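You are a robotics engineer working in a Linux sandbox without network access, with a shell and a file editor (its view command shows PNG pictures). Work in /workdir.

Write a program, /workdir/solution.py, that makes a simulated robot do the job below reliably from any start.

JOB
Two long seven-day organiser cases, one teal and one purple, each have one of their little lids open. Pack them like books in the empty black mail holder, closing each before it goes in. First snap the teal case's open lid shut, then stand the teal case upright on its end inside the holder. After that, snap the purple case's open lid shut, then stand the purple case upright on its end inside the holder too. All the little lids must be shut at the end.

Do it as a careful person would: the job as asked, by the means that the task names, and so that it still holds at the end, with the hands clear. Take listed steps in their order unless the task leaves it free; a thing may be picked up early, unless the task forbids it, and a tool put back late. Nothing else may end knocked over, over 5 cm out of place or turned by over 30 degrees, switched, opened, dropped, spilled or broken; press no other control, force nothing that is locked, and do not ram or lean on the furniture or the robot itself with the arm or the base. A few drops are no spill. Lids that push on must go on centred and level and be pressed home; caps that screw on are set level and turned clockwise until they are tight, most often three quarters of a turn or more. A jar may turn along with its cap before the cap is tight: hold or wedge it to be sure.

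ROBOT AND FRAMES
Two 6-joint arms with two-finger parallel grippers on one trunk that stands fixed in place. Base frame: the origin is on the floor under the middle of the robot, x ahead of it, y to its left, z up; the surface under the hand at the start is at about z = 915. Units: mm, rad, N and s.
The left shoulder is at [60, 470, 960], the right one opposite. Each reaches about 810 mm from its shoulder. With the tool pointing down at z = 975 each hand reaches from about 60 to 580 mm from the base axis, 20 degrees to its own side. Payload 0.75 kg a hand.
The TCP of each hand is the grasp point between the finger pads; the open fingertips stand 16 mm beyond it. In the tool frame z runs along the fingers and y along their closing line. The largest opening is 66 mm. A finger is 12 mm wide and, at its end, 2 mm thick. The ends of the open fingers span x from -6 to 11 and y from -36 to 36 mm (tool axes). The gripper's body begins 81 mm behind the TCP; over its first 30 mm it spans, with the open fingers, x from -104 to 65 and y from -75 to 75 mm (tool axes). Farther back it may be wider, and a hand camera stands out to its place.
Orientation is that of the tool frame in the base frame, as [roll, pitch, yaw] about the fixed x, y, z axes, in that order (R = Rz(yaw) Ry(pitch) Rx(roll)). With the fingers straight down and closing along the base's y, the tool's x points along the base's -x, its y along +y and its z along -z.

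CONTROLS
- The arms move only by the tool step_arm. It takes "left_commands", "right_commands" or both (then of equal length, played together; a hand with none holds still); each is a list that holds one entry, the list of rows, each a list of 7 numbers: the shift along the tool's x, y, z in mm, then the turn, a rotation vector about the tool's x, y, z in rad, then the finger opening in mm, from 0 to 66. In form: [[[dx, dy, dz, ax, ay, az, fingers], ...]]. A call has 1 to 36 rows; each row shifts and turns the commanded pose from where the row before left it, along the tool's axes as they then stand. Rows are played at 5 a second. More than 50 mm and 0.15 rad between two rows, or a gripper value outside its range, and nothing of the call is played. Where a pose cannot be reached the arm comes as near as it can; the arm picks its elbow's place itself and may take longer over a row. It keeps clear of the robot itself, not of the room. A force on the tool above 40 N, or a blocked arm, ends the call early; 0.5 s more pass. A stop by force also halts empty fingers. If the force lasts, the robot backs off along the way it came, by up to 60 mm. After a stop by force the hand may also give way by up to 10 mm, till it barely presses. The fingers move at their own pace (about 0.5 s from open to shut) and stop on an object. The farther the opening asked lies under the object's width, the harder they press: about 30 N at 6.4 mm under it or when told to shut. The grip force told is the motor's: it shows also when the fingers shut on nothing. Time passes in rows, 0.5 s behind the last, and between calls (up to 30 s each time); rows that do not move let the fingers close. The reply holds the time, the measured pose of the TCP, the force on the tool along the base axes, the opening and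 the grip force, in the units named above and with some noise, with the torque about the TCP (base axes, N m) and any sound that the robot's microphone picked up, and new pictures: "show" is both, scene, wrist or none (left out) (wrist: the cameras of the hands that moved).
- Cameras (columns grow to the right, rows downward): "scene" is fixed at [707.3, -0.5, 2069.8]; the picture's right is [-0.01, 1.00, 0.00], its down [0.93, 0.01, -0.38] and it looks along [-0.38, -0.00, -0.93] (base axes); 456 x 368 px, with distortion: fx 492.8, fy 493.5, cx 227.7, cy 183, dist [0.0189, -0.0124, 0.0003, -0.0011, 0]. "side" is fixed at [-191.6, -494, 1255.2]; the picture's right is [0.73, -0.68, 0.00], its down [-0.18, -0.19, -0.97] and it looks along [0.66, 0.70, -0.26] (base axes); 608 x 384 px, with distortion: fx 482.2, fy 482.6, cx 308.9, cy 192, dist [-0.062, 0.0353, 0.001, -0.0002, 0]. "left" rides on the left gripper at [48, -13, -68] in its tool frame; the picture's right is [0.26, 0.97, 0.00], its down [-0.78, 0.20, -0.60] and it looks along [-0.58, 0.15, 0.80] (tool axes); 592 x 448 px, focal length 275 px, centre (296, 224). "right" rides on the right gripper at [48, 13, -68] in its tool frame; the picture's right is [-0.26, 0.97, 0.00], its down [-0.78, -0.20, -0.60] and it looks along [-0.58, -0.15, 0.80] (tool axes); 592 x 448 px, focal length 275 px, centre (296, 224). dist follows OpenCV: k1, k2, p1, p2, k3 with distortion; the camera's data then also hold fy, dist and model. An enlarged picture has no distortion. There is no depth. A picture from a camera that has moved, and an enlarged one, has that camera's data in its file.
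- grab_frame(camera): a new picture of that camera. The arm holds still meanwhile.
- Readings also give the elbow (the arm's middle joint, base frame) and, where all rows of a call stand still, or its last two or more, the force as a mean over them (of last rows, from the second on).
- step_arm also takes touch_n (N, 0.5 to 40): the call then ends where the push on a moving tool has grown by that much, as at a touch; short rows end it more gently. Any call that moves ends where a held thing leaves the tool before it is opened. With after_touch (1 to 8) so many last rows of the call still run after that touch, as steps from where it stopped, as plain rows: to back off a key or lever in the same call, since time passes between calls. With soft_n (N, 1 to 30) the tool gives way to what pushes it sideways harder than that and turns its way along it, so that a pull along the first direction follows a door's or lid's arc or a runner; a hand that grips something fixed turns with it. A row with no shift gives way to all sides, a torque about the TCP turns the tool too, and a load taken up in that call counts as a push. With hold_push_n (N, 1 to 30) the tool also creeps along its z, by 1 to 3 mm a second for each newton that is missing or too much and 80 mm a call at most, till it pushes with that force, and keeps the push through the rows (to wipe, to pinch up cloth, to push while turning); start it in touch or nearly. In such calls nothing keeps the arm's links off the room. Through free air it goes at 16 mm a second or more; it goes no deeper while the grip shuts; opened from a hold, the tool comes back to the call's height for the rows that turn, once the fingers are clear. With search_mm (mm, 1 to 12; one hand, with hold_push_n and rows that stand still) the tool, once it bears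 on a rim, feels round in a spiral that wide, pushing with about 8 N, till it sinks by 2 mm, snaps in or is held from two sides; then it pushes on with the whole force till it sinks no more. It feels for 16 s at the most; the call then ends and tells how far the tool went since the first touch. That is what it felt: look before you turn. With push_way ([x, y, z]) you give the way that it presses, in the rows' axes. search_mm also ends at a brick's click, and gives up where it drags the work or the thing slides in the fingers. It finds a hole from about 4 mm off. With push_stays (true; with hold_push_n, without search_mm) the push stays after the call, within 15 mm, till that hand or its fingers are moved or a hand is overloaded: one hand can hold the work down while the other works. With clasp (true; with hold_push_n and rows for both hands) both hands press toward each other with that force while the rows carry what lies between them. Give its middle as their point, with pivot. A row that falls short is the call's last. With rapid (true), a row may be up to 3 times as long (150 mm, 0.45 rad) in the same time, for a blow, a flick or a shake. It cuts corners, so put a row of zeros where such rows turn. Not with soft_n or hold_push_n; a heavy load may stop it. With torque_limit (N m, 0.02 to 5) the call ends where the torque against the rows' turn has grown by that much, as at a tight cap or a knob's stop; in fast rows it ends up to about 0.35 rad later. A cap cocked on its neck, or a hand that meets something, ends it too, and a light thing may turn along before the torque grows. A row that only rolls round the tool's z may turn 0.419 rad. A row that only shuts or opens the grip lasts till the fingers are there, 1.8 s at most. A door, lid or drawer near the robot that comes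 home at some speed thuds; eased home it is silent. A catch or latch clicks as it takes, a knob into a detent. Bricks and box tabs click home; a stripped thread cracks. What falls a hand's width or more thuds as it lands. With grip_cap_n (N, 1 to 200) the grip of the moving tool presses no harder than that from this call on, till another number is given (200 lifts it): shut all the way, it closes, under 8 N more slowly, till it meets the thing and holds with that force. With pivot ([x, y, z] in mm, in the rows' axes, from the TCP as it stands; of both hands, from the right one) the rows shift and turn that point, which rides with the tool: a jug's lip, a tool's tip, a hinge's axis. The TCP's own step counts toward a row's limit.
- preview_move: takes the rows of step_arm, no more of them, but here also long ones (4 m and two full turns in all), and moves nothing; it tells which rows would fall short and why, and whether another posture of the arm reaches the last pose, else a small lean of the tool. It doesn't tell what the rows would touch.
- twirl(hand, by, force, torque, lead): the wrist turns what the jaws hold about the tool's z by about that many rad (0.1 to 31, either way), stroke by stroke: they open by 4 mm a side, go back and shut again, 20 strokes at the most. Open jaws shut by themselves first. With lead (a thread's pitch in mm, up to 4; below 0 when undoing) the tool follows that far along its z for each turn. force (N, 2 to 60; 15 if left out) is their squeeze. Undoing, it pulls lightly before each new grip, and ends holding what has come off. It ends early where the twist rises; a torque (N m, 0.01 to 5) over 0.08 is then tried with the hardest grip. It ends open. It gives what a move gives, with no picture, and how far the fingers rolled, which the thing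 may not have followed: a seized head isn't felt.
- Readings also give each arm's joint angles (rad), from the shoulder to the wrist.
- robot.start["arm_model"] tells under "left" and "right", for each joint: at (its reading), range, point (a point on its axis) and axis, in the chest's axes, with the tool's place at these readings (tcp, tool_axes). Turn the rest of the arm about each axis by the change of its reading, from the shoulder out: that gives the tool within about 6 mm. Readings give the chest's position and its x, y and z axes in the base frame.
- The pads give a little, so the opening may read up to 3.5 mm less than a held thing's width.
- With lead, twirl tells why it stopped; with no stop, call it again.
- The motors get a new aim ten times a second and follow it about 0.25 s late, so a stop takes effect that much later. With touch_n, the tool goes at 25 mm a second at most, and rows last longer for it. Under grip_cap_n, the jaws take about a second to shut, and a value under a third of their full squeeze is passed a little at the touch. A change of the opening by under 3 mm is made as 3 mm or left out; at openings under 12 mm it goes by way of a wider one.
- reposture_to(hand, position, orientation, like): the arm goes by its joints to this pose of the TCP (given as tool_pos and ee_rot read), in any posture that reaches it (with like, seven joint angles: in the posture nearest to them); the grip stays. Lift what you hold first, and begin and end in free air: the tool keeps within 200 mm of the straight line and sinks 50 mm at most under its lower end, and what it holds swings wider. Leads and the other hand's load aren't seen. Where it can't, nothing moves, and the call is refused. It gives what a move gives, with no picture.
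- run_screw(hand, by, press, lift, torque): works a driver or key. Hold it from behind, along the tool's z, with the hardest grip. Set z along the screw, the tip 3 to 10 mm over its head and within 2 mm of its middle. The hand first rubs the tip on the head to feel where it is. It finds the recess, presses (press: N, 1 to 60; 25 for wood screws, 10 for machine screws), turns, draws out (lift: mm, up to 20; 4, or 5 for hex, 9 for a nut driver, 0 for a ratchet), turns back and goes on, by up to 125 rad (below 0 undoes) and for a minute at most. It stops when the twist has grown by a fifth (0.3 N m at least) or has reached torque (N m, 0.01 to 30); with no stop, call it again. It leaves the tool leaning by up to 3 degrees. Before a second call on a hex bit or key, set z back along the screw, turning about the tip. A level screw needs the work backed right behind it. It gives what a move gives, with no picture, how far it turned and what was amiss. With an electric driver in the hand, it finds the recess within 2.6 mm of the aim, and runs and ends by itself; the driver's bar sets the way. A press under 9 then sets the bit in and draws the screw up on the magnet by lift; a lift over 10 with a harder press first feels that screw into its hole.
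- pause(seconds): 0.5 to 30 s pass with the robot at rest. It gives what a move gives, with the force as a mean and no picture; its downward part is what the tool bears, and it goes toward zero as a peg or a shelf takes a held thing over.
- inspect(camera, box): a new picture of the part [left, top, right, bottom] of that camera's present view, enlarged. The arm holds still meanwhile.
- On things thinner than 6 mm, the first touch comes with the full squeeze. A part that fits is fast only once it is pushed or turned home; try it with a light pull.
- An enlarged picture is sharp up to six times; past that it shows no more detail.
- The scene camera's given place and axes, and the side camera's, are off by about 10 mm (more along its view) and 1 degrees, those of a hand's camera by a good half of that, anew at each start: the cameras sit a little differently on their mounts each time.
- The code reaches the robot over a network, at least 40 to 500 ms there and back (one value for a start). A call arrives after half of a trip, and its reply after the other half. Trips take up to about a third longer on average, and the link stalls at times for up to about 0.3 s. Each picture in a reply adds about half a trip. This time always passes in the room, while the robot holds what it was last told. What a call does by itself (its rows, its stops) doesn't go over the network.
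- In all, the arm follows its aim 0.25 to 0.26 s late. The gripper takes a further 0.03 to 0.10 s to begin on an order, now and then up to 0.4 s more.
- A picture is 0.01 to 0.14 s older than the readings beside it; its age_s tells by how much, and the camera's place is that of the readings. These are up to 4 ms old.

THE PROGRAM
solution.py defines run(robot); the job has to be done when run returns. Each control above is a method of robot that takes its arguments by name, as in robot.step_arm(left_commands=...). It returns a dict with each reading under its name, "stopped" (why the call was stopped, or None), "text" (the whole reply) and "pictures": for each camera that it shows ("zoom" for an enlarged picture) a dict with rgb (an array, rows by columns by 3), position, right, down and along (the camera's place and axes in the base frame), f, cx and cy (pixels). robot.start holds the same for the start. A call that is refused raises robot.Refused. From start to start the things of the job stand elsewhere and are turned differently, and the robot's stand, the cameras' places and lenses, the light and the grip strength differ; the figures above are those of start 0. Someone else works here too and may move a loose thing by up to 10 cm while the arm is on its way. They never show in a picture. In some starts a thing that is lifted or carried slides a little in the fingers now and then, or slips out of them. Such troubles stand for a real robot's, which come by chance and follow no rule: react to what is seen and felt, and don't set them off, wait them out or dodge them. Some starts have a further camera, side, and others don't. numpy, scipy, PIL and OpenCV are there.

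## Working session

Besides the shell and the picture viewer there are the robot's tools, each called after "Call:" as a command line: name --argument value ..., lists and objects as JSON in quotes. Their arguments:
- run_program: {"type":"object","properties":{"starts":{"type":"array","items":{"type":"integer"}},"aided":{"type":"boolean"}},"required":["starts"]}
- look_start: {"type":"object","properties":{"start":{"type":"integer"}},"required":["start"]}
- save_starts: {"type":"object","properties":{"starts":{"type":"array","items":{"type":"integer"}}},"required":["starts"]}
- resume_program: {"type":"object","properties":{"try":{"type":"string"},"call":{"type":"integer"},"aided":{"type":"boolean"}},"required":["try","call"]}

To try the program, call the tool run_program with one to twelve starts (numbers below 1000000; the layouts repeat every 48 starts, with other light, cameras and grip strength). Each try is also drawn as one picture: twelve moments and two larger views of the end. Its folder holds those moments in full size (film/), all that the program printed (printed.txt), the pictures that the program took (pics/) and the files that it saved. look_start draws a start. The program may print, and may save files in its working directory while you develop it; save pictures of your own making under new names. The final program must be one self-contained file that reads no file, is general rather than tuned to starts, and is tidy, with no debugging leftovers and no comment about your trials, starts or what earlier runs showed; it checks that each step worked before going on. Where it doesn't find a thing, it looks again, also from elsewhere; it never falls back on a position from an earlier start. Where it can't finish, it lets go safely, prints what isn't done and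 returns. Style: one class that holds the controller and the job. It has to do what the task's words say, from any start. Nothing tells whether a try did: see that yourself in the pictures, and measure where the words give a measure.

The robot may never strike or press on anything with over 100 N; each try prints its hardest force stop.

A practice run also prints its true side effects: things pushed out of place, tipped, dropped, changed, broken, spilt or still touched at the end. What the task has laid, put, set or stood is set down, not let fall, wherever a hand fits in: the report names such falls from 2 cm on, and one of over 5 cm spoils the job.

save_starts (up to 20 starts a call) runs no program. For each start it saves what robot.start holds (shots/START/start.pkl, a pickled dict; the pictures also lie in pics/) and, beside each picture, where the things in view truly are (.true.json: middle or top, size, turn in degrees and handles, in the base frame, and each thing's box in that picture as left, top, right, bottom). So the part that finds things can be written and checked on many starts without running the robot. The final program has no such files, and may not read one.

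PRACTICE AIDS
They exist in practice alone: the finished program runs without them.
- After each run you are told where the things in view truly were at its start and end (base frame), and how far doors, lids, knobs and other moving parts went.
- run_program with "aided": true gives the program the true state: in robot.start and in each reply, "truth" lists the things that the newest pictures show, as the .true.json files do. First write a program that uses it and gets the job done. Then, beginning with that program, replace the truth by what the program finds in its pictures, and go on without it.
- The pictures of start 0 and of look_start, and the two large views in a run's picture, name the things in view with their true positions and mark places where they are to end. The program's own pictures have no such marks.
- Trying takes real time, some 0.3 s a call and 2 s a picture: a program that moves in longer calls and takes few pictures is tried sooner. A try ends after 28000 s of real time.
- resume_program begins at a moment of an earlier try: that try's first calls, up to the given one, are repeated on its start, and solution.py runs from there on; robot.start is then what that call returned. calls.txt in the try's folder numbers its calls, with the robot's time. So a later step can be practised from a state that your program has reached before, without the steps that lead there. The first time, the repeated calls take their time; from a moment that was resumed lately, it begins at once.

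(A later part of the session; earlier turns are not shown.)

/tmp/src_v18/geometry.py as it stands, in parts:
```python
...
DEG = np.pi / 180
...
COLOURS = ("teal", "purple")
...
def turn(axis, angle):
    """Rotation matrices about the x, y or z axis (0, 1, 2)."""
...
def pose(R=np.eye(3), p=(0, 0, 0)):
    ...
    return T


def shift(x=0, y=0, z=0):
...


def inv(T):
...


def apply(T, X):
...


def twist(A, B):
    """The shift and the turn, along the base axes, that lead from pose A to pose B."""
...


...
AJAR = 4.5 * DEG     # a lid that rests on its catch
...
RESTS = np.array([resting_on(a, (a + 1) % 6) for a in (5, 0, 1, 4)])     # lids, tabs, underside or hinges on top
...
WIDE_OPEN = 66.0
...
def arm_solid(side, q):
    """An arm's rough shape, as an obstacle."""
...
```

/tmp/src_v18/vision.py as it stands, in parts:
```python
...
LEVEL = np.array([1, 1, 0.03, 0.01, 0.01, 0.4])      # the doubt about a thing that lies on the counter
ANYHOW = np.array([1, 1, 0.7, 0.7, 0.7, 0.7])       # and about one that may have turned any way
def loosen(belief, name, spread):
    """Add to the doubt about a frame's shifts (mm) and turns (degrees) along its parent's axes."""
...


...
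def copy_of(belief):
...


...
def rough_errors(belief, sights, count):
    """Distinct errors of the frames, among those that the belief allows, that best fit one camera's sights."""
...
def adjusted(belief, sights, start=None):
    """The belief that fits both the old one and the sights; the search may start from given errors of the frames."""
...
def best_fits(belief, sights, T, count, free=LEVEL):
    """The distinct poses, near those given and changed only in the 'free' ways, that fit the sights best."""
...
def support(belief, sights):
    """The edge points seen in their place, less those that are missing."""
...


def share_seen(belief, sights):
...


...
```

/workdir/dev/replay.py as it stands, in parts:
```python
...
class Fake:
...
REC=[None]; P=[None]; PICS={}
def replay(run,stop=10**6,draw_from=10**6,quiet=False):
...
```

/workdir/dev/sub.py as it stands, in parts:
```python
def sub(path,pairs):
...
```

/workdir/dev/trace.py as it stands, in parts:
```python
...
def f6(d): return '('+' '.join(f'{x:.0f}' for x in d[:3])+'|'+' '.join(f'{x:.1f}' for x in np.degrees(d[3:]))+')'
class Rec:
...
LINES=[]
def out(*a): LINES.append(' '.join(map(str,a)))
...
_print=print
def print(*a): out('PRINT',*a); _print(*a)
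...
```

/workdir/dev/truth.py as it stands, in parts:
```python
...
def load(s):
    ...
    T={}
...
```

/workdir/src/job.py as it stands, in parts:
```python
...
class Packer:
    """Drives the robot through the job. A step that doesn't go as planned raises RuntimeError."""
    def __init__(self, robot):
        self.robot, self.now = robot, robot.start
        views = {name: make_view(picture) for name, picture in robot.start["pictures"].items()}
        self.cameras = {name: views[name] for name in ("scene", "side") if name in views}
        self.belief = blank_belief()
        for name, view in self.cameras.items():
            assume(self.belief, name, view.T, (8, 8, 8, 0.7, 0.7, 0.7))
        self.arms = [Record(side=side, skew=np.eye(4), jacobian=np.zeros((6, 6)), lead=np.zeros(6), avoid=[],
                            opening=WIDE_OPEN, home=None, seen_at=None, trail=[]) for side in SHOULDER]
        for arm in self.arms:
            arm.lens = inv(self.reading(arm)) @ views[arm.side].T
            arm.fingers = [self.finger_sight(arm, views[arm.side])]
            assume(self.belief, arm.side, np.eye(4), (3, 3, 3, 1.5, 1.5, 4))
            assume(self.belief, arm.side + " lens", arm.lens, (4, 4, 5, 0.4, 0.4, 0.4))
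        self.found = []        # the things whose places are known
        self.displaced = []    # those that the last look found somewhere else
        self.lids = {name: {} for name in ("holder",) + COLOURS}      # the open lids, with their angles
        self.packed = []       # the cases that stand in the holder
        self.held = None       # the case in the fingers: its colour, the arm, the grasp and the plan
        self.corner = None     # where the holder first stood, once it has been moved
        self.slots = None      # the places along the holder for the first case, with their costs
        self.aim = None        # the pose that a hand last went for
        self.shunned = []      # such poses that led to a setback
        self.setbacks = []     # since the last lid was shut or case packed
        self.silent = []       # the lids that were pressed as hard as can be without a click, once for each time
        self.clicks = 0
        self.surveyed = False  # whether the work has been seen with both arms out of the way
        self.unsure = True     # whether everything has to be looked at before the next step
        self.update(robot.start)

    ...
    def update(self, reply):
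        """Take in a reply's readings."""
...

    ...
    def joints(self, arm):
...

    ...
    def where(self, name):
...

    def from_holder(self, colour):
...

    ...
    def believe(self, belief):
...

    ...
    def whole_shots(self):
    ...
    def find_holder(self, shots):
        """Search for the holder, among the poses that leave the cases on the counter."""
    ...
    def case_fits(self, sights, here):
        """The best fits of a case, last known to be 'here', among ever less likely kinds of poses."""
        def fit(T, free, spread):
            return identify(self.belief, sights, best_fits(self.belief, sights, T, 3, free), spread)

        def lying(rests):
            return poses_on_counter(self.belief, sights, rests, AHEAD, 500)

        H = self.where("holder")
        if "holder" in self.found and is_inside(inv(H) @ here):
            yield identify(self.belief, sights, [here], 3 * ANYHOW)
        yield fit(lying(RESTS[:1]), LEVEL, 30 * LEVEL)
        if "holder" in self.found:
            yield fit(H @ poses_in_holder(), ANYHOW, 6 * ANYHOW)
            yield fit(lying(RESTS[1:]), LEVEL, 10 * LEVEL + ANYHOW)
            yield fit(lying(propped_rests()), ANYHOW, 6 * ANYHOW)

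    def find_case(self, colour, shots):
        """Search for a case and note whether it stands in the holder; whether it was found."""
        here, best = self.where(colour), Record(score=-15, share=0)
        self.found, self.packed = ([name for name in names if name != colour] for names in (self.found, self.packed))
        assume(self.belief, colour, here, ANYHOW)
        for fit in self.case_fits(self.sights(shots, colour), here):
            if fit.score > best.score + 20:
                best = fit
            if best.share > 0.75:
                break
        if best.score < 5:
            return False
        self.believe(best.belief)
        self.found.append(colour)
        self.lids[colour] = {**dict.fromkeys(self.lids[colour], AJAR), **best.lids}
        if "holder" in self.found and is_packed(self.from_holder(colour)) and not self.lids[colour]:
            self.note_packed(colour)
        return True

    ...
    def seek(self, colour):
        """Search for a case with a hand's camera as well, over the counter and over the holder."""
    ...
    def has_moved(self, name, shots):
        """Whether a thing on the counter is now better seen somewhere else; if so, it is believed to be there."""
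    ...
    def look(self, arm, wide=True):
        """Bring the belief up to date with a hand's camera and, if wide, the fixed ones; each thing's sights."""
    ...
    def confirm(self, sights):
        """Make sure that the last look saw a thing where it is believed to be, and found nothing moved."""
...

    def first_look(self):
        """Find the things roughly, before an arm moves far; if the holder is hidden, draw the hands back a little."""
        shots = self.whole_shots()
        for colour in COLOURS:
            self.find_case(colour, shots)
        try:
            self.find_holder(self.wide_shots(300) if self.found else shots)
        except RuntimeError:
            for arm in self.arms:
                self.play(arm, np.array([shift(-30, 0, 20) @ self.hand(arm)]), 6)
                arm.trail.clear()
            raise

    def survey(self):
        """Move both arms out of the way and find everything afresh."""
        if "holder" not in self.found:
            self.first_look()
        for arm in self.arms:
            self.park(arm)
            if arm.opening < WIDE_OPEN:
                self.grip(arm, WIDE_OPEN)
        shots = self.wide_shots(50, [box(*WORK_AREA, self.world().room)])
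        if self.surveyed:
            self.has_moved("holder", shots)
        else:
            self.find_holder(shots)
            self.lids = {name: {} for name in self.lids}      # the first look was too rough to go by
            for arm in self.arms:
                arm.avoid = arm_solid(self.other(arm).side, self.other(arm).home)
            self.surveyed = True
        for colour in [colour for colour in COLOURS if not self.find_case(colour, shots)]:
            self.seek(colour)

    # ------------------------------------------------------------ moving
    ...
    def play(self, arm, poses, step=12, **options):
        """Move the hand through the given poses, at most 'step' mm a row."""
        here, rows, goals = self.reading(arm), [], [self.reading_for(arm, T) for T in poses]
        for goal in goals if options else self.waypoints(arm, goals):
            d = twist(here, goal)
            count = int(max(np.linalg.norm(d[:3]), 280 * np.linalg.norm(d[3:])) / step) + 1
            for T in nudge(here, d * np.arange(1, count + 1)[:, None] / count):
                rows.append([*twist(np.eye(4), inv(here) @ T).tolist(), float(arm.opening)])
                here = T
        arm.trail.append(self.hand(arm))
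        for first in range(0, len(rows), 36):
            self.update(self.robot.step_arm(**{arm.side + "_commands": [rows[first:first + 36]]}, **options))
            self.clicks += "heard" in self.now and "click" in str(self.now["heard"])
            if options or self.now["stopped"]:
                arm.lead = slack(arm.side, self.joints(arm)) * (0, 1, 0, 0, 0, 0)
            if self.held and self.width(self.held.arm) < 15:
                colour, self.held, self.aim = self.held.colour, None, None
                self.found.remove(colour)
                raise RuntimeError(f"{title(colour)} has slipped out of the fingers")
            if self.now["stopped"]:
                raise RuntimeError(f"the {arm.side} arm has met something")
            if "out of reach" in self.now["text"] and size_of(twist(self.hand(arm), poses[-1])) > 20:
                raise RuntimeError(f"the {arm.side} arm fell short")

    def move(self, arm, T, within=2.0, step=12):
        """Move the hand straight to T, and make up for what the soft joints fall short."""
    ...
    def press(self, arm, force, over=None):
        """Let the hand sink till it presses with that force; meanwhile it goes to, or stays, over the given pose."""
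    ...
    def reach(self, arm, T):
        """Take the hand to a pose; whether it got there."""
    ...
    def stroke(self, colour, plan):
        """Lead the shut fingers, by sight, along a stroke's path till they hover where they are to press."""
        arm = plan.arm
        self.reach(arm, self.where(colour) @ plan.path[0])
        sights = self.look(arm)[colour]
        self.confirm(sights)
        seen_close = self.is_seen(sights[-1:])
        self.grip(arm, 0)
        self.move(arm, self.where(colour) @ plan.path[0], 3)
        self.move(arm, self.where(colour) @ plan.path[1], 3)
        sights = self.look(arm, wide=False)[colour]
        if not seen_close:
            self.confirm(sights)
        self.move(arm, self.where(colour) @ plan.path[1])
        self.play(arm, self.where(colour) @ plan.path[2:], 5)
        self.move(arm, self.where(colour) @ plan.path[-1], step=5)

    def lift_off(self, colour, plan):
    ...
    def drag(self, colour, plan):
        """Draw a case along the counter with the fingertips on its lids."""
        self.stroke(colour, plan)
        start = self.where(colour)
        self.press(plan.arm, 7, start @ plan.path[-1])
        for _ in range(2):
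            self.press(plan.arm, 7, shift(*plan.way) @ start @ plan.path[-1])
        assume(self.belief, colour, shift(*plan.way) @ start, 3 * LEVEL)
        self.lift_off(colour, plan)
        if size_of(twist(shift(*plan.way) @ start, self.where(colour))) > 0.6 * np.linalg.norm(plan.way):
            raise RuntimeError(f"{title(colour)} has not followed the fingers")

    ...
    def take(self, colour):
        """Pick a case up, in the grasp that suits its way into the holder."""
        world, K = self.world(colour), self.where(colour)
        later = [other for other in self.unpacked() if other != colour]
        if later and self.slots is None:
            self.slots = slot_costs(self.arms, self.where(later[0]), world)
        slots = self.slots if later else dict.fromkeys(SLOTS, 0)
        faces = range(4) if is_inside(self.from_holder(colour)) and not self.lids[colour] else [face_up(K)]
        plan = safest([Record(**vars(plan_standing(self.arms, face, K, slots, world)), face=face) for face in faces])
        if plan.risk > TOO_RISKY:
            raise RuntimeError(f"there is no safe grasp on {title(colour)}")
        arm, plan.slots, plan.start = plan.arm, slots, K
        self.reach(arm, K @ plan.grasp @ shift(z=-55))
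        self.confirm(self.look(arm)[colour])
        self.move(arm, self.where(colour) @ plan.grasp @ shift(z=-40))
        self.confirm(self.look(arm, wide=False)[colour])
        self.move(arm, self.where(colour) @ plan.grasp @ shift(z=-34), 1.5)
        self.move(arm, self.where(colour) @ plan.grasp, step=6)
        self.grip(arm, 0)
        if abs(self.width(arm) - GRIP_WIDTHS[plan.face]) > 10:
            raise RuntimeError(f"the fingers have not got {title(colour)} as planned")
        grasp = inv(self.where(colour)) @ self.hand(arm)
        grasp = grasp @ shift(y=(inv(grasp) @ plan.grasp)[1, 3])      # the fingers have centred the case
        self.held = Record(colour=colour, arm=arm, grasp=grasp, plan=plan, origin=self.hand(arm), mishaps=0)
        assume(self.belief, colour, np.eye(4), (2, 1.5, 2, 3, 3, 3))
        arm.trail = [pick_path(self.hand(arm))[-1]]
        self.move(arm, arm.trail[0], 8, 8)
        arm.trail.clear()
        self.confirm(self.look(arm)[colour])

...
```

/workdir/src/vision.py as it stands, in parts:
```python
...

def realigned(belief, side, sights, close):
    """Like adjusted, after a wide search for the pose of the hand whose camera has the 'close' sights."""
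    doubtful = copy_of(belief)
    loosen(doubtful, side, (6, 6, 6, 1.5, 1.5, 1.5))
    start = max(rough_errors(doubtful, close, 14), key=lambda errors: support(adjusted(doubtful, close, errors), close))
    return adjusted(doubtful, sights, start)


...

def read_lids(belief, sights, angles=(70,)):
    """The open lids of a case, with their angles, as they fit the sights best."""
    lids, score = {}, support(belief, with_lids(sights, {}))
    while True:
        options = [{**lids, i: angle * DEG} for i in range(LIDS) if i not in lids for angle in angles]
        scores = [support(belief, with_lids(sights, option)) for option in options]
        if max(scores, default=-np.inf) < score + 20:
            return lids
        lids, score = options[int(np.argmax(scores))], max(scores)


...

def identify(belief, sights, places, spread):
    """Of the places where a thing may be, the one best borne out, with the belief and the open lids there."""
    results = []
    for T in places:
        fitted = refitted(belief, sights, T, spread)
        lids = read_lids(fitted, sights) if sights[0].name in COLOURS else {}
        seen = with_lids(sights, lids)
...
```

```bash
cd /workdir; for r in runs/01[5678]_*; do echo -n "$(basename $r) "; grep -m6 "found" $r/trace.txt | tail -3 | awk '{printf "%s:%s ", $2, $NF}'; echo; done
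```

```text
015_start242 holder:0.5) teal:0.1) purple:0.6) 
015_start250 holder:-0.2) teal:-0.7) purple:-0.4) 
015_start255 holder:-0.3) teal:-0.0) purple:0.3) 
015_start263 holder:0.3) teal:0.1) purple:-0.2) 
015_start264 holder:-0.3) teal:0.0) purple:-0.0) 
015_start267 holder:0.0) teal:0.1) purple:0.4) 
015_start268 holder:-0.1) teal:-0.2) purple:-0.2) 
015_start275 holder:0.7) teal:-0.0) purple:-0.5) 
015_start277 purple:-0.4) holder:-1.2) holder:-0.7) 
015_start285 holder:0.4) teal:-0.2) purple:-0.1) 
016_start301 holder:-0.3) teal:-0.6) purple:-0.8) 
016_start302 holder:-0.1) teal:-0.3) purple:-0.0) 
016_start305 holder:0.3) teal:-0.1) purple:-0.3) 
016_start306 holder:0.5) teal:0.3) purple:0.1) 
016_start308 holder:-0.7) teal:-0.1) purple:0.5) 
016_start314 holder:-0.8) teal:-0.3) purple:-0.3) 
016_start315 holder:-0.5) teal:-0.0) purple:0.4) 
016_start325 holder:-0.0) teal:-0.1) purple:0.4) 
016_start326 holder:0.7) teal:-0.0) purple:0.6) 
016_start327 holder:0.4) teal:0.8) purple:0.6) 
017_start336 holder:133/154,172/184 teal:255/291,264/284 purple:260/298,278/308 
017_start337 holder:107/136,182/190 teal:231/255,240/292 purple:311/336,175/196 
017_start338 holder:174/233,98/131 teal:257/291,129/149 purple:221/251,237/261 
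017_start339 holder:156/226,146/165 teal:272/305,280/320 purple:212/284,255/275 
017_start341 holder:93/167,4/11 teal:228/250,241/265 purple:253/279,143/260 
017_start342 holder:119/164,112/130 teal:302/347,224/252 purple:218/257,288/308 
017_start344 holder:133/210,179/227 teal:316/352,268/291 purple:206/251,239/320 
017_start345 holder:119/161,132/147 teal:227/252,0/0 purple:288/338,178/182 
017_start346 holder:136/178,191/226 teal:312/353,198/239 purple:312/339,239/251 
017_start347 holder:162/197,195/246 teal:327/353,214/255 purple:268/345,237/277 
018_start348 holder:209/240,195/247 teal:252/273,150/185 purple:283/304,161/203 
018_start350 holder:130/152,147/158 teal:246/305,0/0 purple:232/255,182/211 
018_start351 holder:68/112,96/108 teal:251/318,222/250 purple:272/285,318/334 
018_start352 holder:142/199,127/143 teal:288/342,85/99 purple:273/301,167/191 
018_start353 holder:172/244,115/240 teal:194/244,80/149 purple:267/287,98/293 
018_start354 holder:136/204,95/100 teal:285/333,214/242 purple:248/273,162/262 
018_start355 holder:117/175,191/232 teal:326/340,201/243 purple:299/338,250/288 
018_start356 holder:149/224,120/133 teal:216/253,222/250 purple:259/292,236/276 
018_start358 holder:124/168,169/176 teal:269/302,24/24 purple:254/333,25/30 
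018_start359 holder:176/205,187/229 teal:328/351,115/204 purple:251/273,171/251 
```

```bash
cd /workdir; cat > dev/surv.py <<'E'
# surv.py ref | surv.py test SEED0 SEED1 SCALE [filter]: first survey of logged runs, with fresh errors of the fixed cameras
import sys,glob,copy
ARGS=sys.argv[1:]
exec(open('/workdir/dev/replay.py').read().split("if __name__")[0])
from multiprocessing import Pool
def short(run):
    p=f'/tmp/surv/{run}.pkl'
    if not os.path.exists(p):
        os.makedirs('/tmp/surv',exist_ok=True)
        start,log=pickle.load(open(f'/workdir/runs/{run}/log.pkl','rb'))
        n=int([l for l in open(f'/workdir/runs/{run}/trace.txt') if l.split()[0] in('take','shut_lid','drag')][0].split('#')[1].split()[0])
        pickle.dump((start,log[:n]),open(p,'wb'))
    return pickle.load(open(p,'rb'))
def _park(s,arm): arm.home=s.joints(arm)
Packer.park=_park
def _seek(s,c): raise End
Packer.seek=_seek
def shifted(pic,D):
    pic['position']=apply(D,np.array(pic['position'],float))
    for k in('right','down','along'): pic[k]=D[:3,:3]@np.array(pic[k],float)
def one(run,D=None):
    f=Fake.__new__(Fake); f.start,f.log=short(run); f.i=0; f.stop=len(f.log); f.last=dict(f.start); f.start=f.last; f.idle=0; f.used=set()
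    if D:
        for c in D: shifted(f.start['pictures'][c],D[c])
        for name,kw,r in f.log:
            if kw.get('camera') in D:
                for pic in r['pictures'].values(): shifted(pic,D[kw['camera']])
    r=Rec(f); REC[0]=r; p=P[0]=Packer(r); LINES.clear(); t=time.time()
    for _ in range(3):
        try: p.survey(); break
        except RuntimeError as e: out('ERR',e)
        except End: out('END'); break
    p.time=time.time()-t
    return p
def ref(run):
    p=one(run)
    return run,dict(given={c:v.T for c,v in p.cameras.items()},pose=p.belief.pose,rel={c:p.from_holder(c) for c in COLOURS},lids=p.lids,lines=list(LINES))
def errors(run,seed,scale):
    R=REF[run]; rng=np.random.default_rng([seed,int(run.split('start')[1])]); D={}
    for c in R['given']:
        T=R['pose'][c]; E=pose(Rotation.from_rotvec(rng.normal(0,0.6*DEG*scale,3)).as_matrix(),rng.normal(size=3)*(6,6,12)*scale)
        D[c]=T@E@inv(R['given'][c])
    return D
def test(a):
    run,seed,scale=a; R=REF[run]; p=one(run,errors(run,seed,scale)); bad=[]
    for c,l in zip(COLOURS,(3,5)):
        if c not in p.found: bad.append(c+' missing'); continue
        if set(p.lids[c])!={l}: bad.append(f'{c} lids {list(p.lids[c])}')
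        d=twist(R['rel'][c],p.from_holder(c))
        if np.linalg.norm(d[:3])>12 or np.linalg.norm(d[3:])>4*DEG: bad.append(c+f6(d))
    return run,seed,bad,p.time,list(LINES)
RUNS=[r.split('/')[-2] for r in sorted(glob.glob('/workdir/runs/*/log.pkl')) if r.split('/')[-2]>='014']
if os.path.exists('/tmp/surv/ref.pkl'): REF=pickle.load(open('/tmp/surv/ref.pkl','rb'))
if __name__=='__main__' and ARGS:
    if ARGS[0]=='ref':
        if len(ARGS)>1: REF.update(Pool(2).map(ref,[r for r in RUNS if any(x in r for x in ARGS[1:])],1))
        else: REF=dict(Pool(2).map(ref,RUNS,1))
        pickle.dump(REF,open('/tmp/surv/ref.pkl','wb'))
        for run,R in REF.items():
            if len(ARGS)==1 or any(x in run for x in ARGS[1:]): _print(run,[list(R['lids'][c]) for c in COLOURS],*[f6(twist(R['given'][c],R['pose'][c])) for c in R['given']],*[l.split()[-1] for l in R['lines'][-3:]])
    else:
        jobs=[(r,s,float(ARGS[3])) for s in range(int(ARGS[1]),int(ARGS[2])) for r in RUNS if len(ARGS)<5 or any(x in r for x in ARGS[4:])]
        res=[]
        for x in Pool(2).imap(test,jobs,1):
            res.append(x)
            if x[2]: _print(x[0],x[1],x[2],*[l.split()[-1] for l in x[4][-3:]],flush=True)
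        _print(len(res),'tests',sum(bool(x[2]) for x in res),'bad; mean time',np.mean([x[3] for x in res]).round(1))
        pickle.dump(res,open('/tmp/surv/last.pkl','wb'))
E
export OMP_NUM_THREADS=1 OPENBLAS_NUM_THREADS=1; time timeout 570 python dev/surv.py ref
```

```text
014_start171 [[3], [5]] (-1 -2 9|-0.4 0.2 0.6) (-3 3 0|0.5 -0.3 -0.1) -0.3) -0.1) 0.0)
014_start49 [[3], [5]] (-1 7 5|-0.1 0.1 0.1) (0 -4 9|0.4 0.1 -0.4) 0.4) -0.2) 0.0)
014_start51 [[3], [5]] (1 3 13|-1.0 -0.6 0.1) (-2 -1 2|-0.1 -0.3 0.0) -0.4) -1.0) -0.5)
014_start55 [[3], [5]] (-2 3 -1|-1.5 0.0 -0.3) (1 0 1|-0.0 0.1 0.1) 0.4) 0.4) 0.5)
014_start56 [[3], [5]] (-2 -0 5|-1.0 -0.1 0.2) (3 6 0|-0.1 -0.4 -0.5) -0.5) -0.9) -0.9)
014_start60 [[3], [5]] (-1 12 -5|0.5 0.5 0.2) (3 -15 4|-0.2 0.4 0.3) -0.2) -0.2) -0.5)
014_start64 [[3], [5]] (-1 13 -16|0.8 0.2 -0.6) (4 -13 3|-0.1 0.1 0.1) 0.4) -0.2) -0.0)
014_start81 [[3], [5]] (2 6 -10|-0.6 0.0 0.4) (0 -6 -9|-0.6 0.0 -0.3) -0.5) -0.3) -0.1)
014_start88 [[3], [5]] (-4 1 8|-0.2 -0.6 -0.1) (4 1 5|0.1 -0.0 0.3) 0.5) 1.0) 0.6)
015_start242 [[3], [5]] (0 8 -1|-0.3 0.4 0.1) (2 2 1|-0.3 -1.3 0.2) 0.5) 0.1) 0.5)
015_start250 [[3], [5]] (-3 -6 6|-1.3 0.1 0.3) (2 8 0|-0.2 -0.1 -0.6) -0.2) -0.8) -0.4)
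015_start255 [[3], [5]] (-1 8 -4|-0.9 0.3 -0.4) (5 -6 1|0.1 -0.0 -0.3) -0.3) -0.1) 0.2)
015_start263 [[3], [5]] (-5 3 4|0.2 0.2 0.0) (3 -4 -0|-0.0 0.2 -0.2) 0.3) 0.1) -0.2)
015_start264 [[3], [5]] (-1 2 5|-0.0 0.4 -0.1) (1 -2 -3|0.0 -0.6 0.1) -0.3) 0.0) -0.0)
015_start267 [[3], [5]] (1 5 -0|0.1 -0.1 -0.1) (4 -5 -7|-0.3 0.0 0.5) 0.0) 0.1) 0.4)
015_start268 [[3], [5]] (-5 3 12|0.4 0.2 -0.1) (6 -3 3|0.1 -0.4 -0.2) -0.1) -0.2) -0.2)
015_start275 [[3], [5]] (1 -0 7|-0.3 0.1 -0.4) (-0 0 -1|-0.3 -0.1 0.5) 0.7) -0.0) -0.5)
015_start277 [[3], [5]] (-3 5 -8|0.4 0.6 0.5) (-2 -7 7|0.0 -0.6 -0.7) -0.7) -0.8) -0.3)
015_start285 [[3], [5]] (-4 8 8|0.2 -0.5 0.1) (5 -7 5|0.5 -0.4 -0.2) 0.4) -0.1) -0.0)
016_start301 [[3], [5]] (4 2 4|-0.5 0.0 0.7) (-4 -1 3|0.1 -0.1 -0.4) -0.3) -0.5) -0.8)
016_start302 [[3], [5]] (3 6 2|0.0 1.0 0.6) (-1 -4 -2|0.4 0.4 -0.5) -0.1) -0.3) -0.0)
016_start305 [[3], [5]] (-4 1 13|0.3 0.0 -0.4) (3 -2 -1|-0.0 -0.7 0.3) 0.3) -0.1) -0.3)
016_start306 [[3], [5]] (-1 3 1|0.2 0.6 -0.2) (2 -3 1|-0.9 -0.2 -0.1) 0.5) 0.3) 0.1)
016_start308 [[3], [5]] (-0 -1 -3|-1.1 -0.0 -0.4) (2 3 -0|0.1 -0.0 0.6) -0.7) -0.1) 0.5)
016_start314 [[3], [5]] (4 3 -5|0.2 -0.6 0.1) (-2 -1 -1|-0.2 -0.1 0.1) -0.8) -0.2) -0.3)
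016_start315 [[3], [5]] (-6 2 -2|-0.6 0.2 -0.4) (6 1 -4|0.3 -0.3 0.1) -0.5) -0.0) 0.4)
016_start325 [[3], [5]] (-3 7 5|0.0 0.5 0.5) (-1 -4 5|-0.3 -0.1 -0.4) -0.0) -0.1) 0.4)
016_start326 [[3], [5]] (-1 1 -5|0.1 0.1 -0.2) (0 -1 -3|-0.4 0.1 0.0) 0.7) -0.0) 0.6)
016_start327 [[3], [5]] (-0 1 12|-0.9 -1.0 0.2) (-3 0 4|0.4 -0.6 0.2) 0.4) 0.8) 0.6)
017_start336 [[3], [5]] (3 -1 8|-0.6 -0.4 -0.4) (-4 1 0|0.2 -0.0 0.8) 133/154,172/184 256/291,278/296 260/298,278/308
017_start337 [[3], [5]] (-6 -3 -3|-0.7 -0.1 0.0) (5 4 -9|0.3 0.3 -0.6) 107/136,182/190 234/255,259/324 311/336,172/196
017_start338 [[3], [5]] (-1 9 -1|0.0 -0.4 -0.2) (-0 -9 -0|-0.6 0.1 0.2) 174/233,98/131 258/291,140/160 241/272,256/277
017_start339 [[3], [5]] (-1 -2 3|-0.6 -0.0 0.6) (0 4 0|0.1 0.5 -0.1) 156/226,146/165 272/305,280/320 212/284,255/275
017_start341 [[3], [5]] (-6 -4 4|-0.7 -0.0 -1.0) (6 6 4|-0.1 -0.7 0.6) 93/167,4/11 228/250,241/265 253/279,143/260
017_start342 [[3], [5]] (3 2 3|-0.5 -0.0 0.0) (-3 -1 -2|0.6 0.1 0.2) 119/164,112/130 302/347,224/252 218/257,288/308
017_start344 [[3], [5]] (-4 9 7|0.1 -0.5 0.9) (4 -10 4|-0.1 -0.3 -0.5) 133/210,179/227 316/352,276/320 309/352,242/320
017_start345 [[3], [5]] (7 0 -4|-0.9 -0.4 0.4) (-7 1 2|0.3 -0.3 0.4) 119/161,132/147 227/252,0/0 288/338,178/182
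017_start346 [[3], [5]] (-4 3 3|-0.4 -0.2 0.0) (5 -2 2|0.1 0.4 -0.3) 136/178,191/226 312/353,209/256 312/339,239/251
017_start347 [[3], [5]] (-5 1 9|-0.7 -0.3 -0.4) (2 -1 3|0.1 -0.7 0.4) 162/197,195/246 328/353,217/265 268/345,237/277
018_start348 [[3], [5]] (-2 -6 4|-1.3 0.1 -0.0) (0 10 1|-0.0 -0.1 -0.2) 209/240,195/247 252/273,150/185 283/304,161/203
018_start350 [[3], [5]] (-2 5 -20|0.2 -0.1 -0.4) (-1 -4 4|0.2 0.2 -0.0) 130/152,147/158 246/305,0/0 232/255,182/211
018_start351 [[3], [5]] (0 1 3|-0.4 0.2 -0.2) (0 -1 -4|0.1 -0.2 0.1) 68/112,96/108 251/318,222/250 272/285,318/334
018_start352 [[3], [5]] (-4 0 0|-0.7 0.8 0.6) (7 -0 -9|0.1 0.1 -0.4) 142/199,127/143 288/342,85/99 273/301,167/191
018_start353 [[], [5]] (-2 -7 10|0.2 -0.8 -0.0) (2 6 3|-0.0 -0.3 -0.5) 172/244,115/240 194/244,80/149 267/287,98/293
018_start354 [[3], [5]] (6 1 -0|-0.4 0.0 0.5) (-1 -0 -1|-0.6 -0.0 -0.3) 136/204,95/100 285/333,214/242 248/273,162/262
018_start355 [[3], [5]] (-3 2 4|-0.3 -0.4 -0.2) (2 0 -3|-0.3 -0.7 0.1) 117/175,191/232 326/340,201/243 299/338,250/288
018_start356 [[3], [5]] (4 4 -1|-0.4 0.6 -0.3) (-2 -3 2|0.2 -0.4 0.3) 149/224,120/133 216/253,222/250 259/292,236/276
018_start358 [[3], [5]] (2 6 -2|-1.0 -0.2 -0.0) (-3 -4 1|-0.3 -0.6 -0.1) 124/168,169/176 269/302,24/24 254/333,25/30
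018_start359 [[3], [5]] (1 1 -4|-0.3 -0.0 0.4) (-2 -3 1|0.2 -0.1 0.1) 176/205,187/229 328/351,115/204 251/273,171/251
real	4m42.253s
user	9m3.196s
sys	0m8.177s
```

```bash
cd /workdir; export OMP_NUM_THREADS=1 OPENBLAS_NUM_THREADS=1; time timeout 570 python dev/surv.py test 0 1 1.5; cat dev/sub.py
```

```text
015_start277 0 ['teal missing', 'purple(7 10 -7|-1.8 -0.3 2.4)'] -1.2) 1.7) END
016_start325 0 ['teal(370 133 915|0.1 0.1 0.3)', 'purple(371 133 915|0.0 -0.3 0.2)'] seen t=20 END
016_start327 0 ['teal missing', 'purple missing'] seen t=0 END
017_start339 0 ['teal missing', 'purple missing'] seen t=0 END
018_start348 0 ['teal lids [4]'] 206/239,84/254 210/277,129/185 281/304,61/204
018_start350 0 ['teal lids []', 'teal(1 -7 -1|-0.2 -0.6 -180.0)'] 130/152,148/161 215/273,0/0 231/259,163/181
018_start353 0 ['teal(5 9 -38|157.9 -62.8 0.3)'] 174/242,154/233 228/251,220/266 224/246,227/291
018_start358 0 ['teal lids []'] 124/167,166/173 276/328,0/0 256/333,17/23
49 tests 8 bad; mean time 13.2
def sub(path,pairs):
    path='/workdir/src/'+path+'.py' if '/' not in path else path
    s=open(path).read()
    for a,b in pairs:
        assert s.count(a)==1,(path,s.count(a),a)
        s=s.replace(a,b)
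    open(path,'w').write(s)
real	5m26.959s
user	10m18.967s
sys	0m8.716s
```

```bash
cd /workdir; export OMP_NUM_THREADS=1 OPENBLAS_NUM_THREADS=1; python - <<'E'
import pickle
for x in pickle.load(open('/tmp/surv/last.pkl','rb')):
    if x[2]:
        print(x[0],x[2])
        for l in x[4]: print(l.split(' e')[0][:150])
E
```

```text
015_start277 ['teal missing', 'purple(7 10 -7|-1.8 -0.3 2.4)']
survey  #0 t=0
  found teal #2 False (0 0 0|0.0 0.0 0.0) {}   
  found purple #2 False (0 0 0|0.0 0.0 0.0) {}   
ERR the holder is not to be seen
survey  #4 t=0
  found teal #8 False (0 0 0|0.0 0.0 0.0) {}   
  found purple #8 False (0 0 0|0.0 0.0 0.0) {}   
  found holder #8 None (357 100 915|0.1 -0.0 1.2) {}  49/57,75/124 
ERR the holder is not to be seen
survey  #10 t=10
  found holder #19 None (364 104 914|-0.1 -0.1 -0.2) {}  35/142,227/262 
  found teal #19 False (0 0 0|0.0 0.0 0.0) {}   
  found purple #19 True (390 -131 908|0.5 -3.3 -178.3) {5: 70}  197/247,176/343 
END
016_start325 ['teal(370 133 915|0.1 0.1 0.3)', 'purple(371 133 915|0.0 -0.3 0.2)']
survey  #0 t=0
  found teal #2 True (398 44 915|-0.0 0.0 1.9) {3: 70}  130/152,136/288 
  found purple #2 True (395 -115 915|0.3 -0.0 -179.6) {5: 70}  204/257,125/357 
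ERR the holder is not to be seen
survey  #6 t=20
END
016_start327 ['teal missing', 'purple missing']
survey  #0 t=0
  found teal #2 False (0 0 0|0.0 0.0 0.0) {}   
  found purple #2 False (0 0 0|0.0 0.0 0.0) {}   
ERR the holder is not to be seen
survey  #4 t=0
END
017_start339 ['teal missing', 'purple missing']
survey  #0 t=0
  found teal #2 False (0 0 0|0.0 0.0 0.0) {}   
  found purple #2 False (0 0 0|0.0 0.0 0.0) {}   
ERR the holder is not to be seen
survey  #4 t=0
END
018_start348 ['teal lids [4]']
survey  #0 t=0
  found teal #2 True (349 222 915|-0.0 0.1 33.6) {4: 70}  197/286,163/255 
  found purple #2 True (409 109 914|-0.1 -0.1 51.5) {5: 70}  264/305,61/257 
  found holder #4 None (213 236 915|0.0 0.1 44.0) {}  212/233,44/141 
  found holder #15 None (214 237 915|0.1 0.0 44.2) {}  206/239,84/254 
  found teal #15 True (358 217 916|-0.0 0.1 34.1) {4: 70}  210/277,129/185 
  found purple #15 True (413 107 911|0.0 0.1 51.3) {5: 70}  281/304,61/204 
018_start350 ['teal lids []', 'teal(1 -7 -1|-0.2 -0.6 -180.0)']
survey  #0 t=0
  found teal #2 True (476 -90 915|-0.0 -0.1 15.0) {3: 70}  262/305,171/209 
  found purple #2 True (362 -212 915|0.1 0.3 169.9) {5: 70}  206/247,263/308 
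  found holder #4 None (374 32 915|-0.0 0.0 0.0) {}  125/153,198/225 
  found holder #12 None (372 30 915|-0.1 0.0 0.2) {}  130/152,148/161 
  found teal #12 True (473 -105 915|-0.2 -0.2 -165.1) {}  215/273,0/0 
  found purple #12 True (361 -215 915|0.0 -0.1 169.7) {5: 70}  231/259,163/181 
018_start353 ['teal(5 9 -38|157.9 -62.8 0.3)']
survey  #0 t=0
  found teal #2 True (412 193 915|-0.2 -0.1 23.0) {3: 70}  213/252,193/283 
  found purple #2 True (498 112 915|-0.1 0.1 50.1) {5: 70}  210/254,175/279 
  found holder #4 None (323 297 914|-0.1 0.2 45.2) {}  180/215,135/214 
  found holder #16 None (324 298 915|-0.1 0.1 45.2) {}  174/242,154/233 
  found teal #16 True (406 201 914|-0.0 -0.1 23.2) {3: 70}  228/251,220/266 
  found purple #16 True (497 116 916|-0.0 0.0 50.3) {5: 70}  224/246,227/291 
018_start358 ['teal lids []']
survey  #0 t=0
  found teal #2 True (370 -128 915|-0.2 0.0 -6.7) {3: 70}  269/302,220/265 
  found purple #2 True (437 -204 915|0.1 -0.2 1.7) {5: 70}  226/319,244/288 
  found holder #4 None (377 25 915|0.3 -0.0 0.3) {}  123/167,244/256 
  found holder #13 None (377 25 915|0.2 0.1 0.5) {}  124/167,166/173 
  found teal #13 True (375 -129 915|-0.0 -0.1 -6.8) {}  276/328,0/0 
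  found purple #13 True (439 -209 915|-0.1 -0.1 1.9) {5: 70}  256/333,17/23 
```

```bash
cd /workdir; export OMP_NUM_THREADS=1 OPENBLAS_NUM_THREADS=1; python - <<'E'
import sys; sys.path.insert(0,'dev')
from sub import sub
sub('vision',[
('''def realigned(belief, side, sights, close):
    """Like adjusted, after a wide search for the pose of the hand whose camera has the 'close' sights."""
    doubtful = copy_of(belief)
    loosen(doubtful, side, (6, 6, 6, 1.5, 1.5, 1.5))
    start = max(rough_errors(doubtful, close, 14), key=lambda errors: support(adjusted(doubtful, close, errors), close))
    return adjusted(doubtful, sights, start)
''','''def realigned(belief, mount, sights, own):
    """Like adjusted, after a wide search for the pose of the frame that carries the camera with the 'own' sights."""
    doubtful = copy_of(belief)
    loosen(doubtful, mount, (6, 6, 6, 1.5, 1.5, 1.5))
    start = max(rough_errors(doubtful, own, 14), key=lambda errors: support(adjusted(doubtful, own, errors), own))
    return adjusted(doubtful, sights, start)
'''),
('''def read_lids(belief, sights, angles=(70,)):
    """The open lids of a case, with their angles, as they fit the sights best."""
''','''def read_lids(belief, sights, angles=(70,), fewest=0):
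    """The open lids of a case, with their angles, as they fit the sights best."""
'''),
('''        if max(scores, default=-np.inf) < score + 20:
''','''        if len(lids) >= fewest and max(scores, default=-np.inf) < score + 20:
'''),
('def identify(belief, sights, places, spread):','def identify(belief, sights, places, spread, fewest_lids=0):'),
('lids = read_lids(fitted, sights) if sights[0].name in COLOURS else {}','lids = read_lids(fitted, sights, fewest=fewest_lids) if sights[0].name in COLOURS else {}'),
])
sub('job',[
('''        self.packed = []       # the cases that stand in the holder
''','''        self.touched = set()   # the cases that the fingers have been at; the others lie lids up with one lid open
        self.packed = []       # the cases that stand in the holder
'''),
('''        def fit(T, free, spread):
            return identify(self.belief, sights, best_fits(self.belief, sights, T, 3, free), spread)
''','''        def fit(T, free, spread, fewest_lids=0):
            return identify(self.belief, sights, best_fits(self.belief, sights, T, 3, free), spread, fewest_lids)
'''),
('''        yield fit(lying(RESTS[:1]), LEVEL, 30 * LEVEL)
''','''        yield fit(lying(RESTS[:1]), LEVEL, 30 * LEVEL, sights[0].name not in self.touched)
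'''),
('''        here, best = self.where(colour), Record(score=-15, share=0)
''','''        here, best, touched = self.where(colour), Record(score=-15, share=0), colour in self.touched
'''),
('''            if best.share > 0.75:
''','''            if best.share > (0.75 if touched else 0.5):
'''),
('''{**dict.fromkeys(self.lids[colour], AJAR), **best.lids}
''','''{**dict.fromkeys(self.lids[colour] if touched else (), AJAR), **best.lids}
'''),
('''    def first_look(self):
        """Find the things roughly, before an arm moves far; if the holder is hidden, draw the hands back a little."""
        shots = self.whole_shots()
        for colour in COLOURS:
            self.find_case(colour, shots)
''','''    def was_mistaken(self, sights):
        """Whether a close look shows a case the other way round, or with other lids open; if so, that is believed."""
        colour, here = sights[0].name, self.where(sights[0].name)
        best = identify(self.belief, sights, [here, here @ pose(turn(2, np.pi))], 3 * ANYHOW)
        turned = best.belief.pose[colour][:3, 0] @ here[:3, 0] < 0
        if not (turned or best.lids.keys() - self.lids[colour]) or best.score < support(self.belief, sights) + 30:
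            return False
        self.believe(best.belief)
        self.lids[colour] = best.lids
        return True

    def realign(self, shots):
        """Search for the pose of each fixed camera whose picture fits the belief badly; whether one was put right."""
        seen, before = [self.sights(shots, name) for name in self.found], self.belief
        for camera, own in zip(self.cameras, zip(*seen)):
            if share_seen(self.belief, own) < 0.7:
                other = realigned(self.belief, camera, sum(seen, []), own)
                if support(other, sum(seen, [])) > support(self.belief, sum(seen, [])) + 40:
                    self.believe(other)
        return self.belief is not before

    def first_look(self):
        """Find the things roughly, before an arm moves far; if the holder is hidden, draw the hands back a little."""
        shots = self.whole_shots()
        for colour in COLOURS:
            self.find_case(colour, shots) or self.find_case(colour, shots[:1])
        self.realign(shots)
'''),
('''        if self.surveyed:
            self.has_moved("holder", shots)
        else:
            self.find_holder(shots)
            self.lids = {name: {} for name in self.lids}      # the first look was too rough to go by
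            for arm in self.arms:
                arm.avoid = arm_solid(self.other(arm).side, self.other(arm).home)
            self.surveyed = True
        for colour in [colour for colour in COLOURS if not self.find_case(colour, shots)]:
            self.seek(colour)
''','''        for _ in range(3):
            if self.surveyed:
                self.has_moved("holder", shots)
            else:
                self.find_holder(shots)
            missing = [colour for colour in COLOURS if not self.find_case(colour, shots)]
            if not self.realign(shots):
                break
        self.surveyed = True
        for arm in self.arms:
            arm.avoid = arm_solid(self.other(arm).side, self.other(arm).home)
        for colour in missing:
            self.seek(colour)
'''),
('''till they hover where they are to press."""
        arm = plan.arm
        self.reach(arm, self.where(colour) @ plan.path[0])
        sights = self.look(arm)[colour]
        self.confirm(sights)
''','''till they hover to press; whether they did."""
        arm = plan.arm
        self.reach(arm, self.where(colour) @ plan.path[0])
        sights = self.look(arm)[colour]
        self.confirm(sights)
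        if self.was_mistaken(sights):
            return False
'''),
('''        self.move(arm, self.where(colour) @ plan.path[1])
        self.play(arm, self.where(colour) @ plan.path[2:], 5)
        self.move(arm, self.where(colour) @ plan.path[-1], step=5)
''','''        self.touched.add(colour)
        self.move(arm, self.where(colour) @ plan.path[1])
        self.play(arm, self.where(colour) @ plan.path[2:], 5)
        self.move(arm, self.where(colour) @ plan.path[-1], step=5)
        return True
'''),
('''        self.stroke(colour, plan)
        start = self.where(colour)
''','''        if not self.stroke(colour, plan):
            return
        start = self.where(colour)
'''),
('''        self.stroke(colour, plan)
        self.unsure = True
''','''        self.unsure = self.stroke(colour, plan)
'''),
('''            self.stroke(colour, plan)
            lids[lid] = AJAR
''','''            if not self.stroke(colour, plan):
                return
            lids[lid] = AJAR
'''),
('''        self.confirm(self.look(arm)[colour])
        self.move(arm, self.where(colour) @ plan.grasp @ shift(z=-40))
''','''        sights = self.look(arm)[colour]
        self.confirm(sights)
        if self.was_mistaken(sights):
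            return
        self.touched.add(colour)
        self.move(arm, self.where(colour) @ plan.grasp @ shift(z=-40))
'''),
('''                colour, self.held, self.aim = self.held.colour, None, None
''','''                colour, self.held.arm.opening, self.held, self.aim = self.held.colour, WIDE_OPEN, None, None
'''),
])
E
grep -n "def pose\|def turn" -A6 src/geometry.py | head -40; tail -30 dev/trace.py
```

```text
27:def turn(axis, angle):
28-    """Rotation matrices about the x, y or z axis (0, 1, 2)."""
29-    angle = np.asarray(angle, float)
30-    i, j = (axis + 1) % 3, (axis + 2) % 3
31-    R = np.zeros(angle.shape + (3, 3))
32-    R[..., axis, axis] = 1
33-    R[..., i, i] = R[..., j, j] = np.cos(angle)
--
39:def pose(R=np.eye(3), p=(0, 0, 0)):
40-    R, p = np.asarray(R, float), np.asarray(p, float)
41-    T = np.zeros(np.broadcast_shapes(R.shape[:-2], p.shape[:-1]) + (4, 4))
42-    T[..., :3, :3], T[..., :3, 3], T[..., 3, 3] = R, p, 1
43-    return T
44-
45-
def h3(K,H): K=inv(H)@K; return f"({K[0,3]:.0f},{K[1,3]:.0f},{np.degrees(np.arctan2(K[1,0],K[0,0])):.0f})"
def show_standing(p,arms,face,K,slots,w):
    if not np.isfinite(p.risk): return 'none'
    t=f"{p.arm.side} risk {p.risk:.1f} pick {pick_table(p.arm,K[None],p.grasp[None],w)[0,0]:.1f} face {face} from {h3(K,w.room)} grasp {p.grasp[:3,3]} z{p.grasp[:3,2]} x{p.grasp[:3,0]}"
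    if p.goal is not None: return t+' goal '+h3(p.goal,w.room)
    P=inv(w.H)@p.path; return t+f" slot {P[-1][:2,3]} facing {np.degrees(np.arctan2(-P[-1][1,2],-P[-1][0,2])):.0f} tilt {np.degrees(np.arcsin(P[0][0,0])):.0f}"+'\n      '+breakdown(p.arm,p.grasp,p.path,w)
def breakdown(arm,G,path,w):
    T=path@G; T=np.concatenate([T,T[-1:]@shift(z=-45)]); q=joints_for(arm,T); m=np.minimum(q-JOINT_MIN,JOINT_MAX-q); i,j=np.unravel_index(m.argmin(),m.shape)
    c=forward(arm.side,q)[1]; L,r=link_balls(c); f,p=finger_balls(64),palm_balls(arm.side); F,P=apply(T,f[:,:3]),apply(T,p[:,:3]); t=f"q{j+1}={q[i,j]:.2f}@{i} m{m[i,j]:.2f}"
    for n,g in dict(fH=gaps(F,f[:,3],w.holder),pH=gaps(P,p[:,3],w.holder),lH=gaps(L,r,w.holder),fS=gaps(F,f[:,3],w.standing),pS=gaps(P,p[:,3],w.standing),lS=gaps(L,r,w.standing),own=gaps_to_own_arm(P[:,:-3],p[:-3,3],c),lF=gaps(L,r,w.fixed+[w.counter]+arm.avoid),pF=gaps(P,p[:,3],w.fixed+[w.counter]+arm.avoid),cW=gaps(apply(path,CASE_POINTS),0,holder_walls(w.H,15)),cS=gaps(apply(path,CASE_POINTS),0,w.standing)).items():
        if g.min()<18: t+=f" {n}={g.min():.0f}@{g.argmin()}"
    return t
_ps=plan_standing; traced_plan('plan_standing',show_standing); _sc=slot_costs
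def slot_costs(*a):
    global plan_standing
    keep,plan_standing,t=plan_standing,_ps,time.time()
    try: c=_sc(*a)
    finally: plan_standing=keep
    out(f'  slots {time.time()-t:.0f}s',np.array(list(c.values()))); return c
traced('stroke',pre=lambda s,c,p: out(f"  stroke 0s {p.arm.side} risk {getattr(p,'risk',0):.1f} z{p.path[0][:3,2]} x{p.path[0][:3,0]} at {p.path[-1][:3,3]}",getattr(p,'way','')))
_print=print
def print(*a): out('PRINT',*a); _print(*a)
def run(robot):
    r=Rec(robot); t=time.time(); p=None
    try: p=Packer(r); p.run()
    except Exception: out(traceback.format_exc()[-1500:]); _print(LINES[-1][-100:])
    finally:
        out(f'end #{r.n} real {time.time()-t:.0f}s',{k:(n,round(x/n,1)) for k,(n,x) in r.times.items()})
        if not os.environ.get('REPLAY'):
            open('trace.txt','w').write('\n'.join(LINES)+'\n'); pickle.dump((robot.start,r.log),open('log.pkl','wb'))
```

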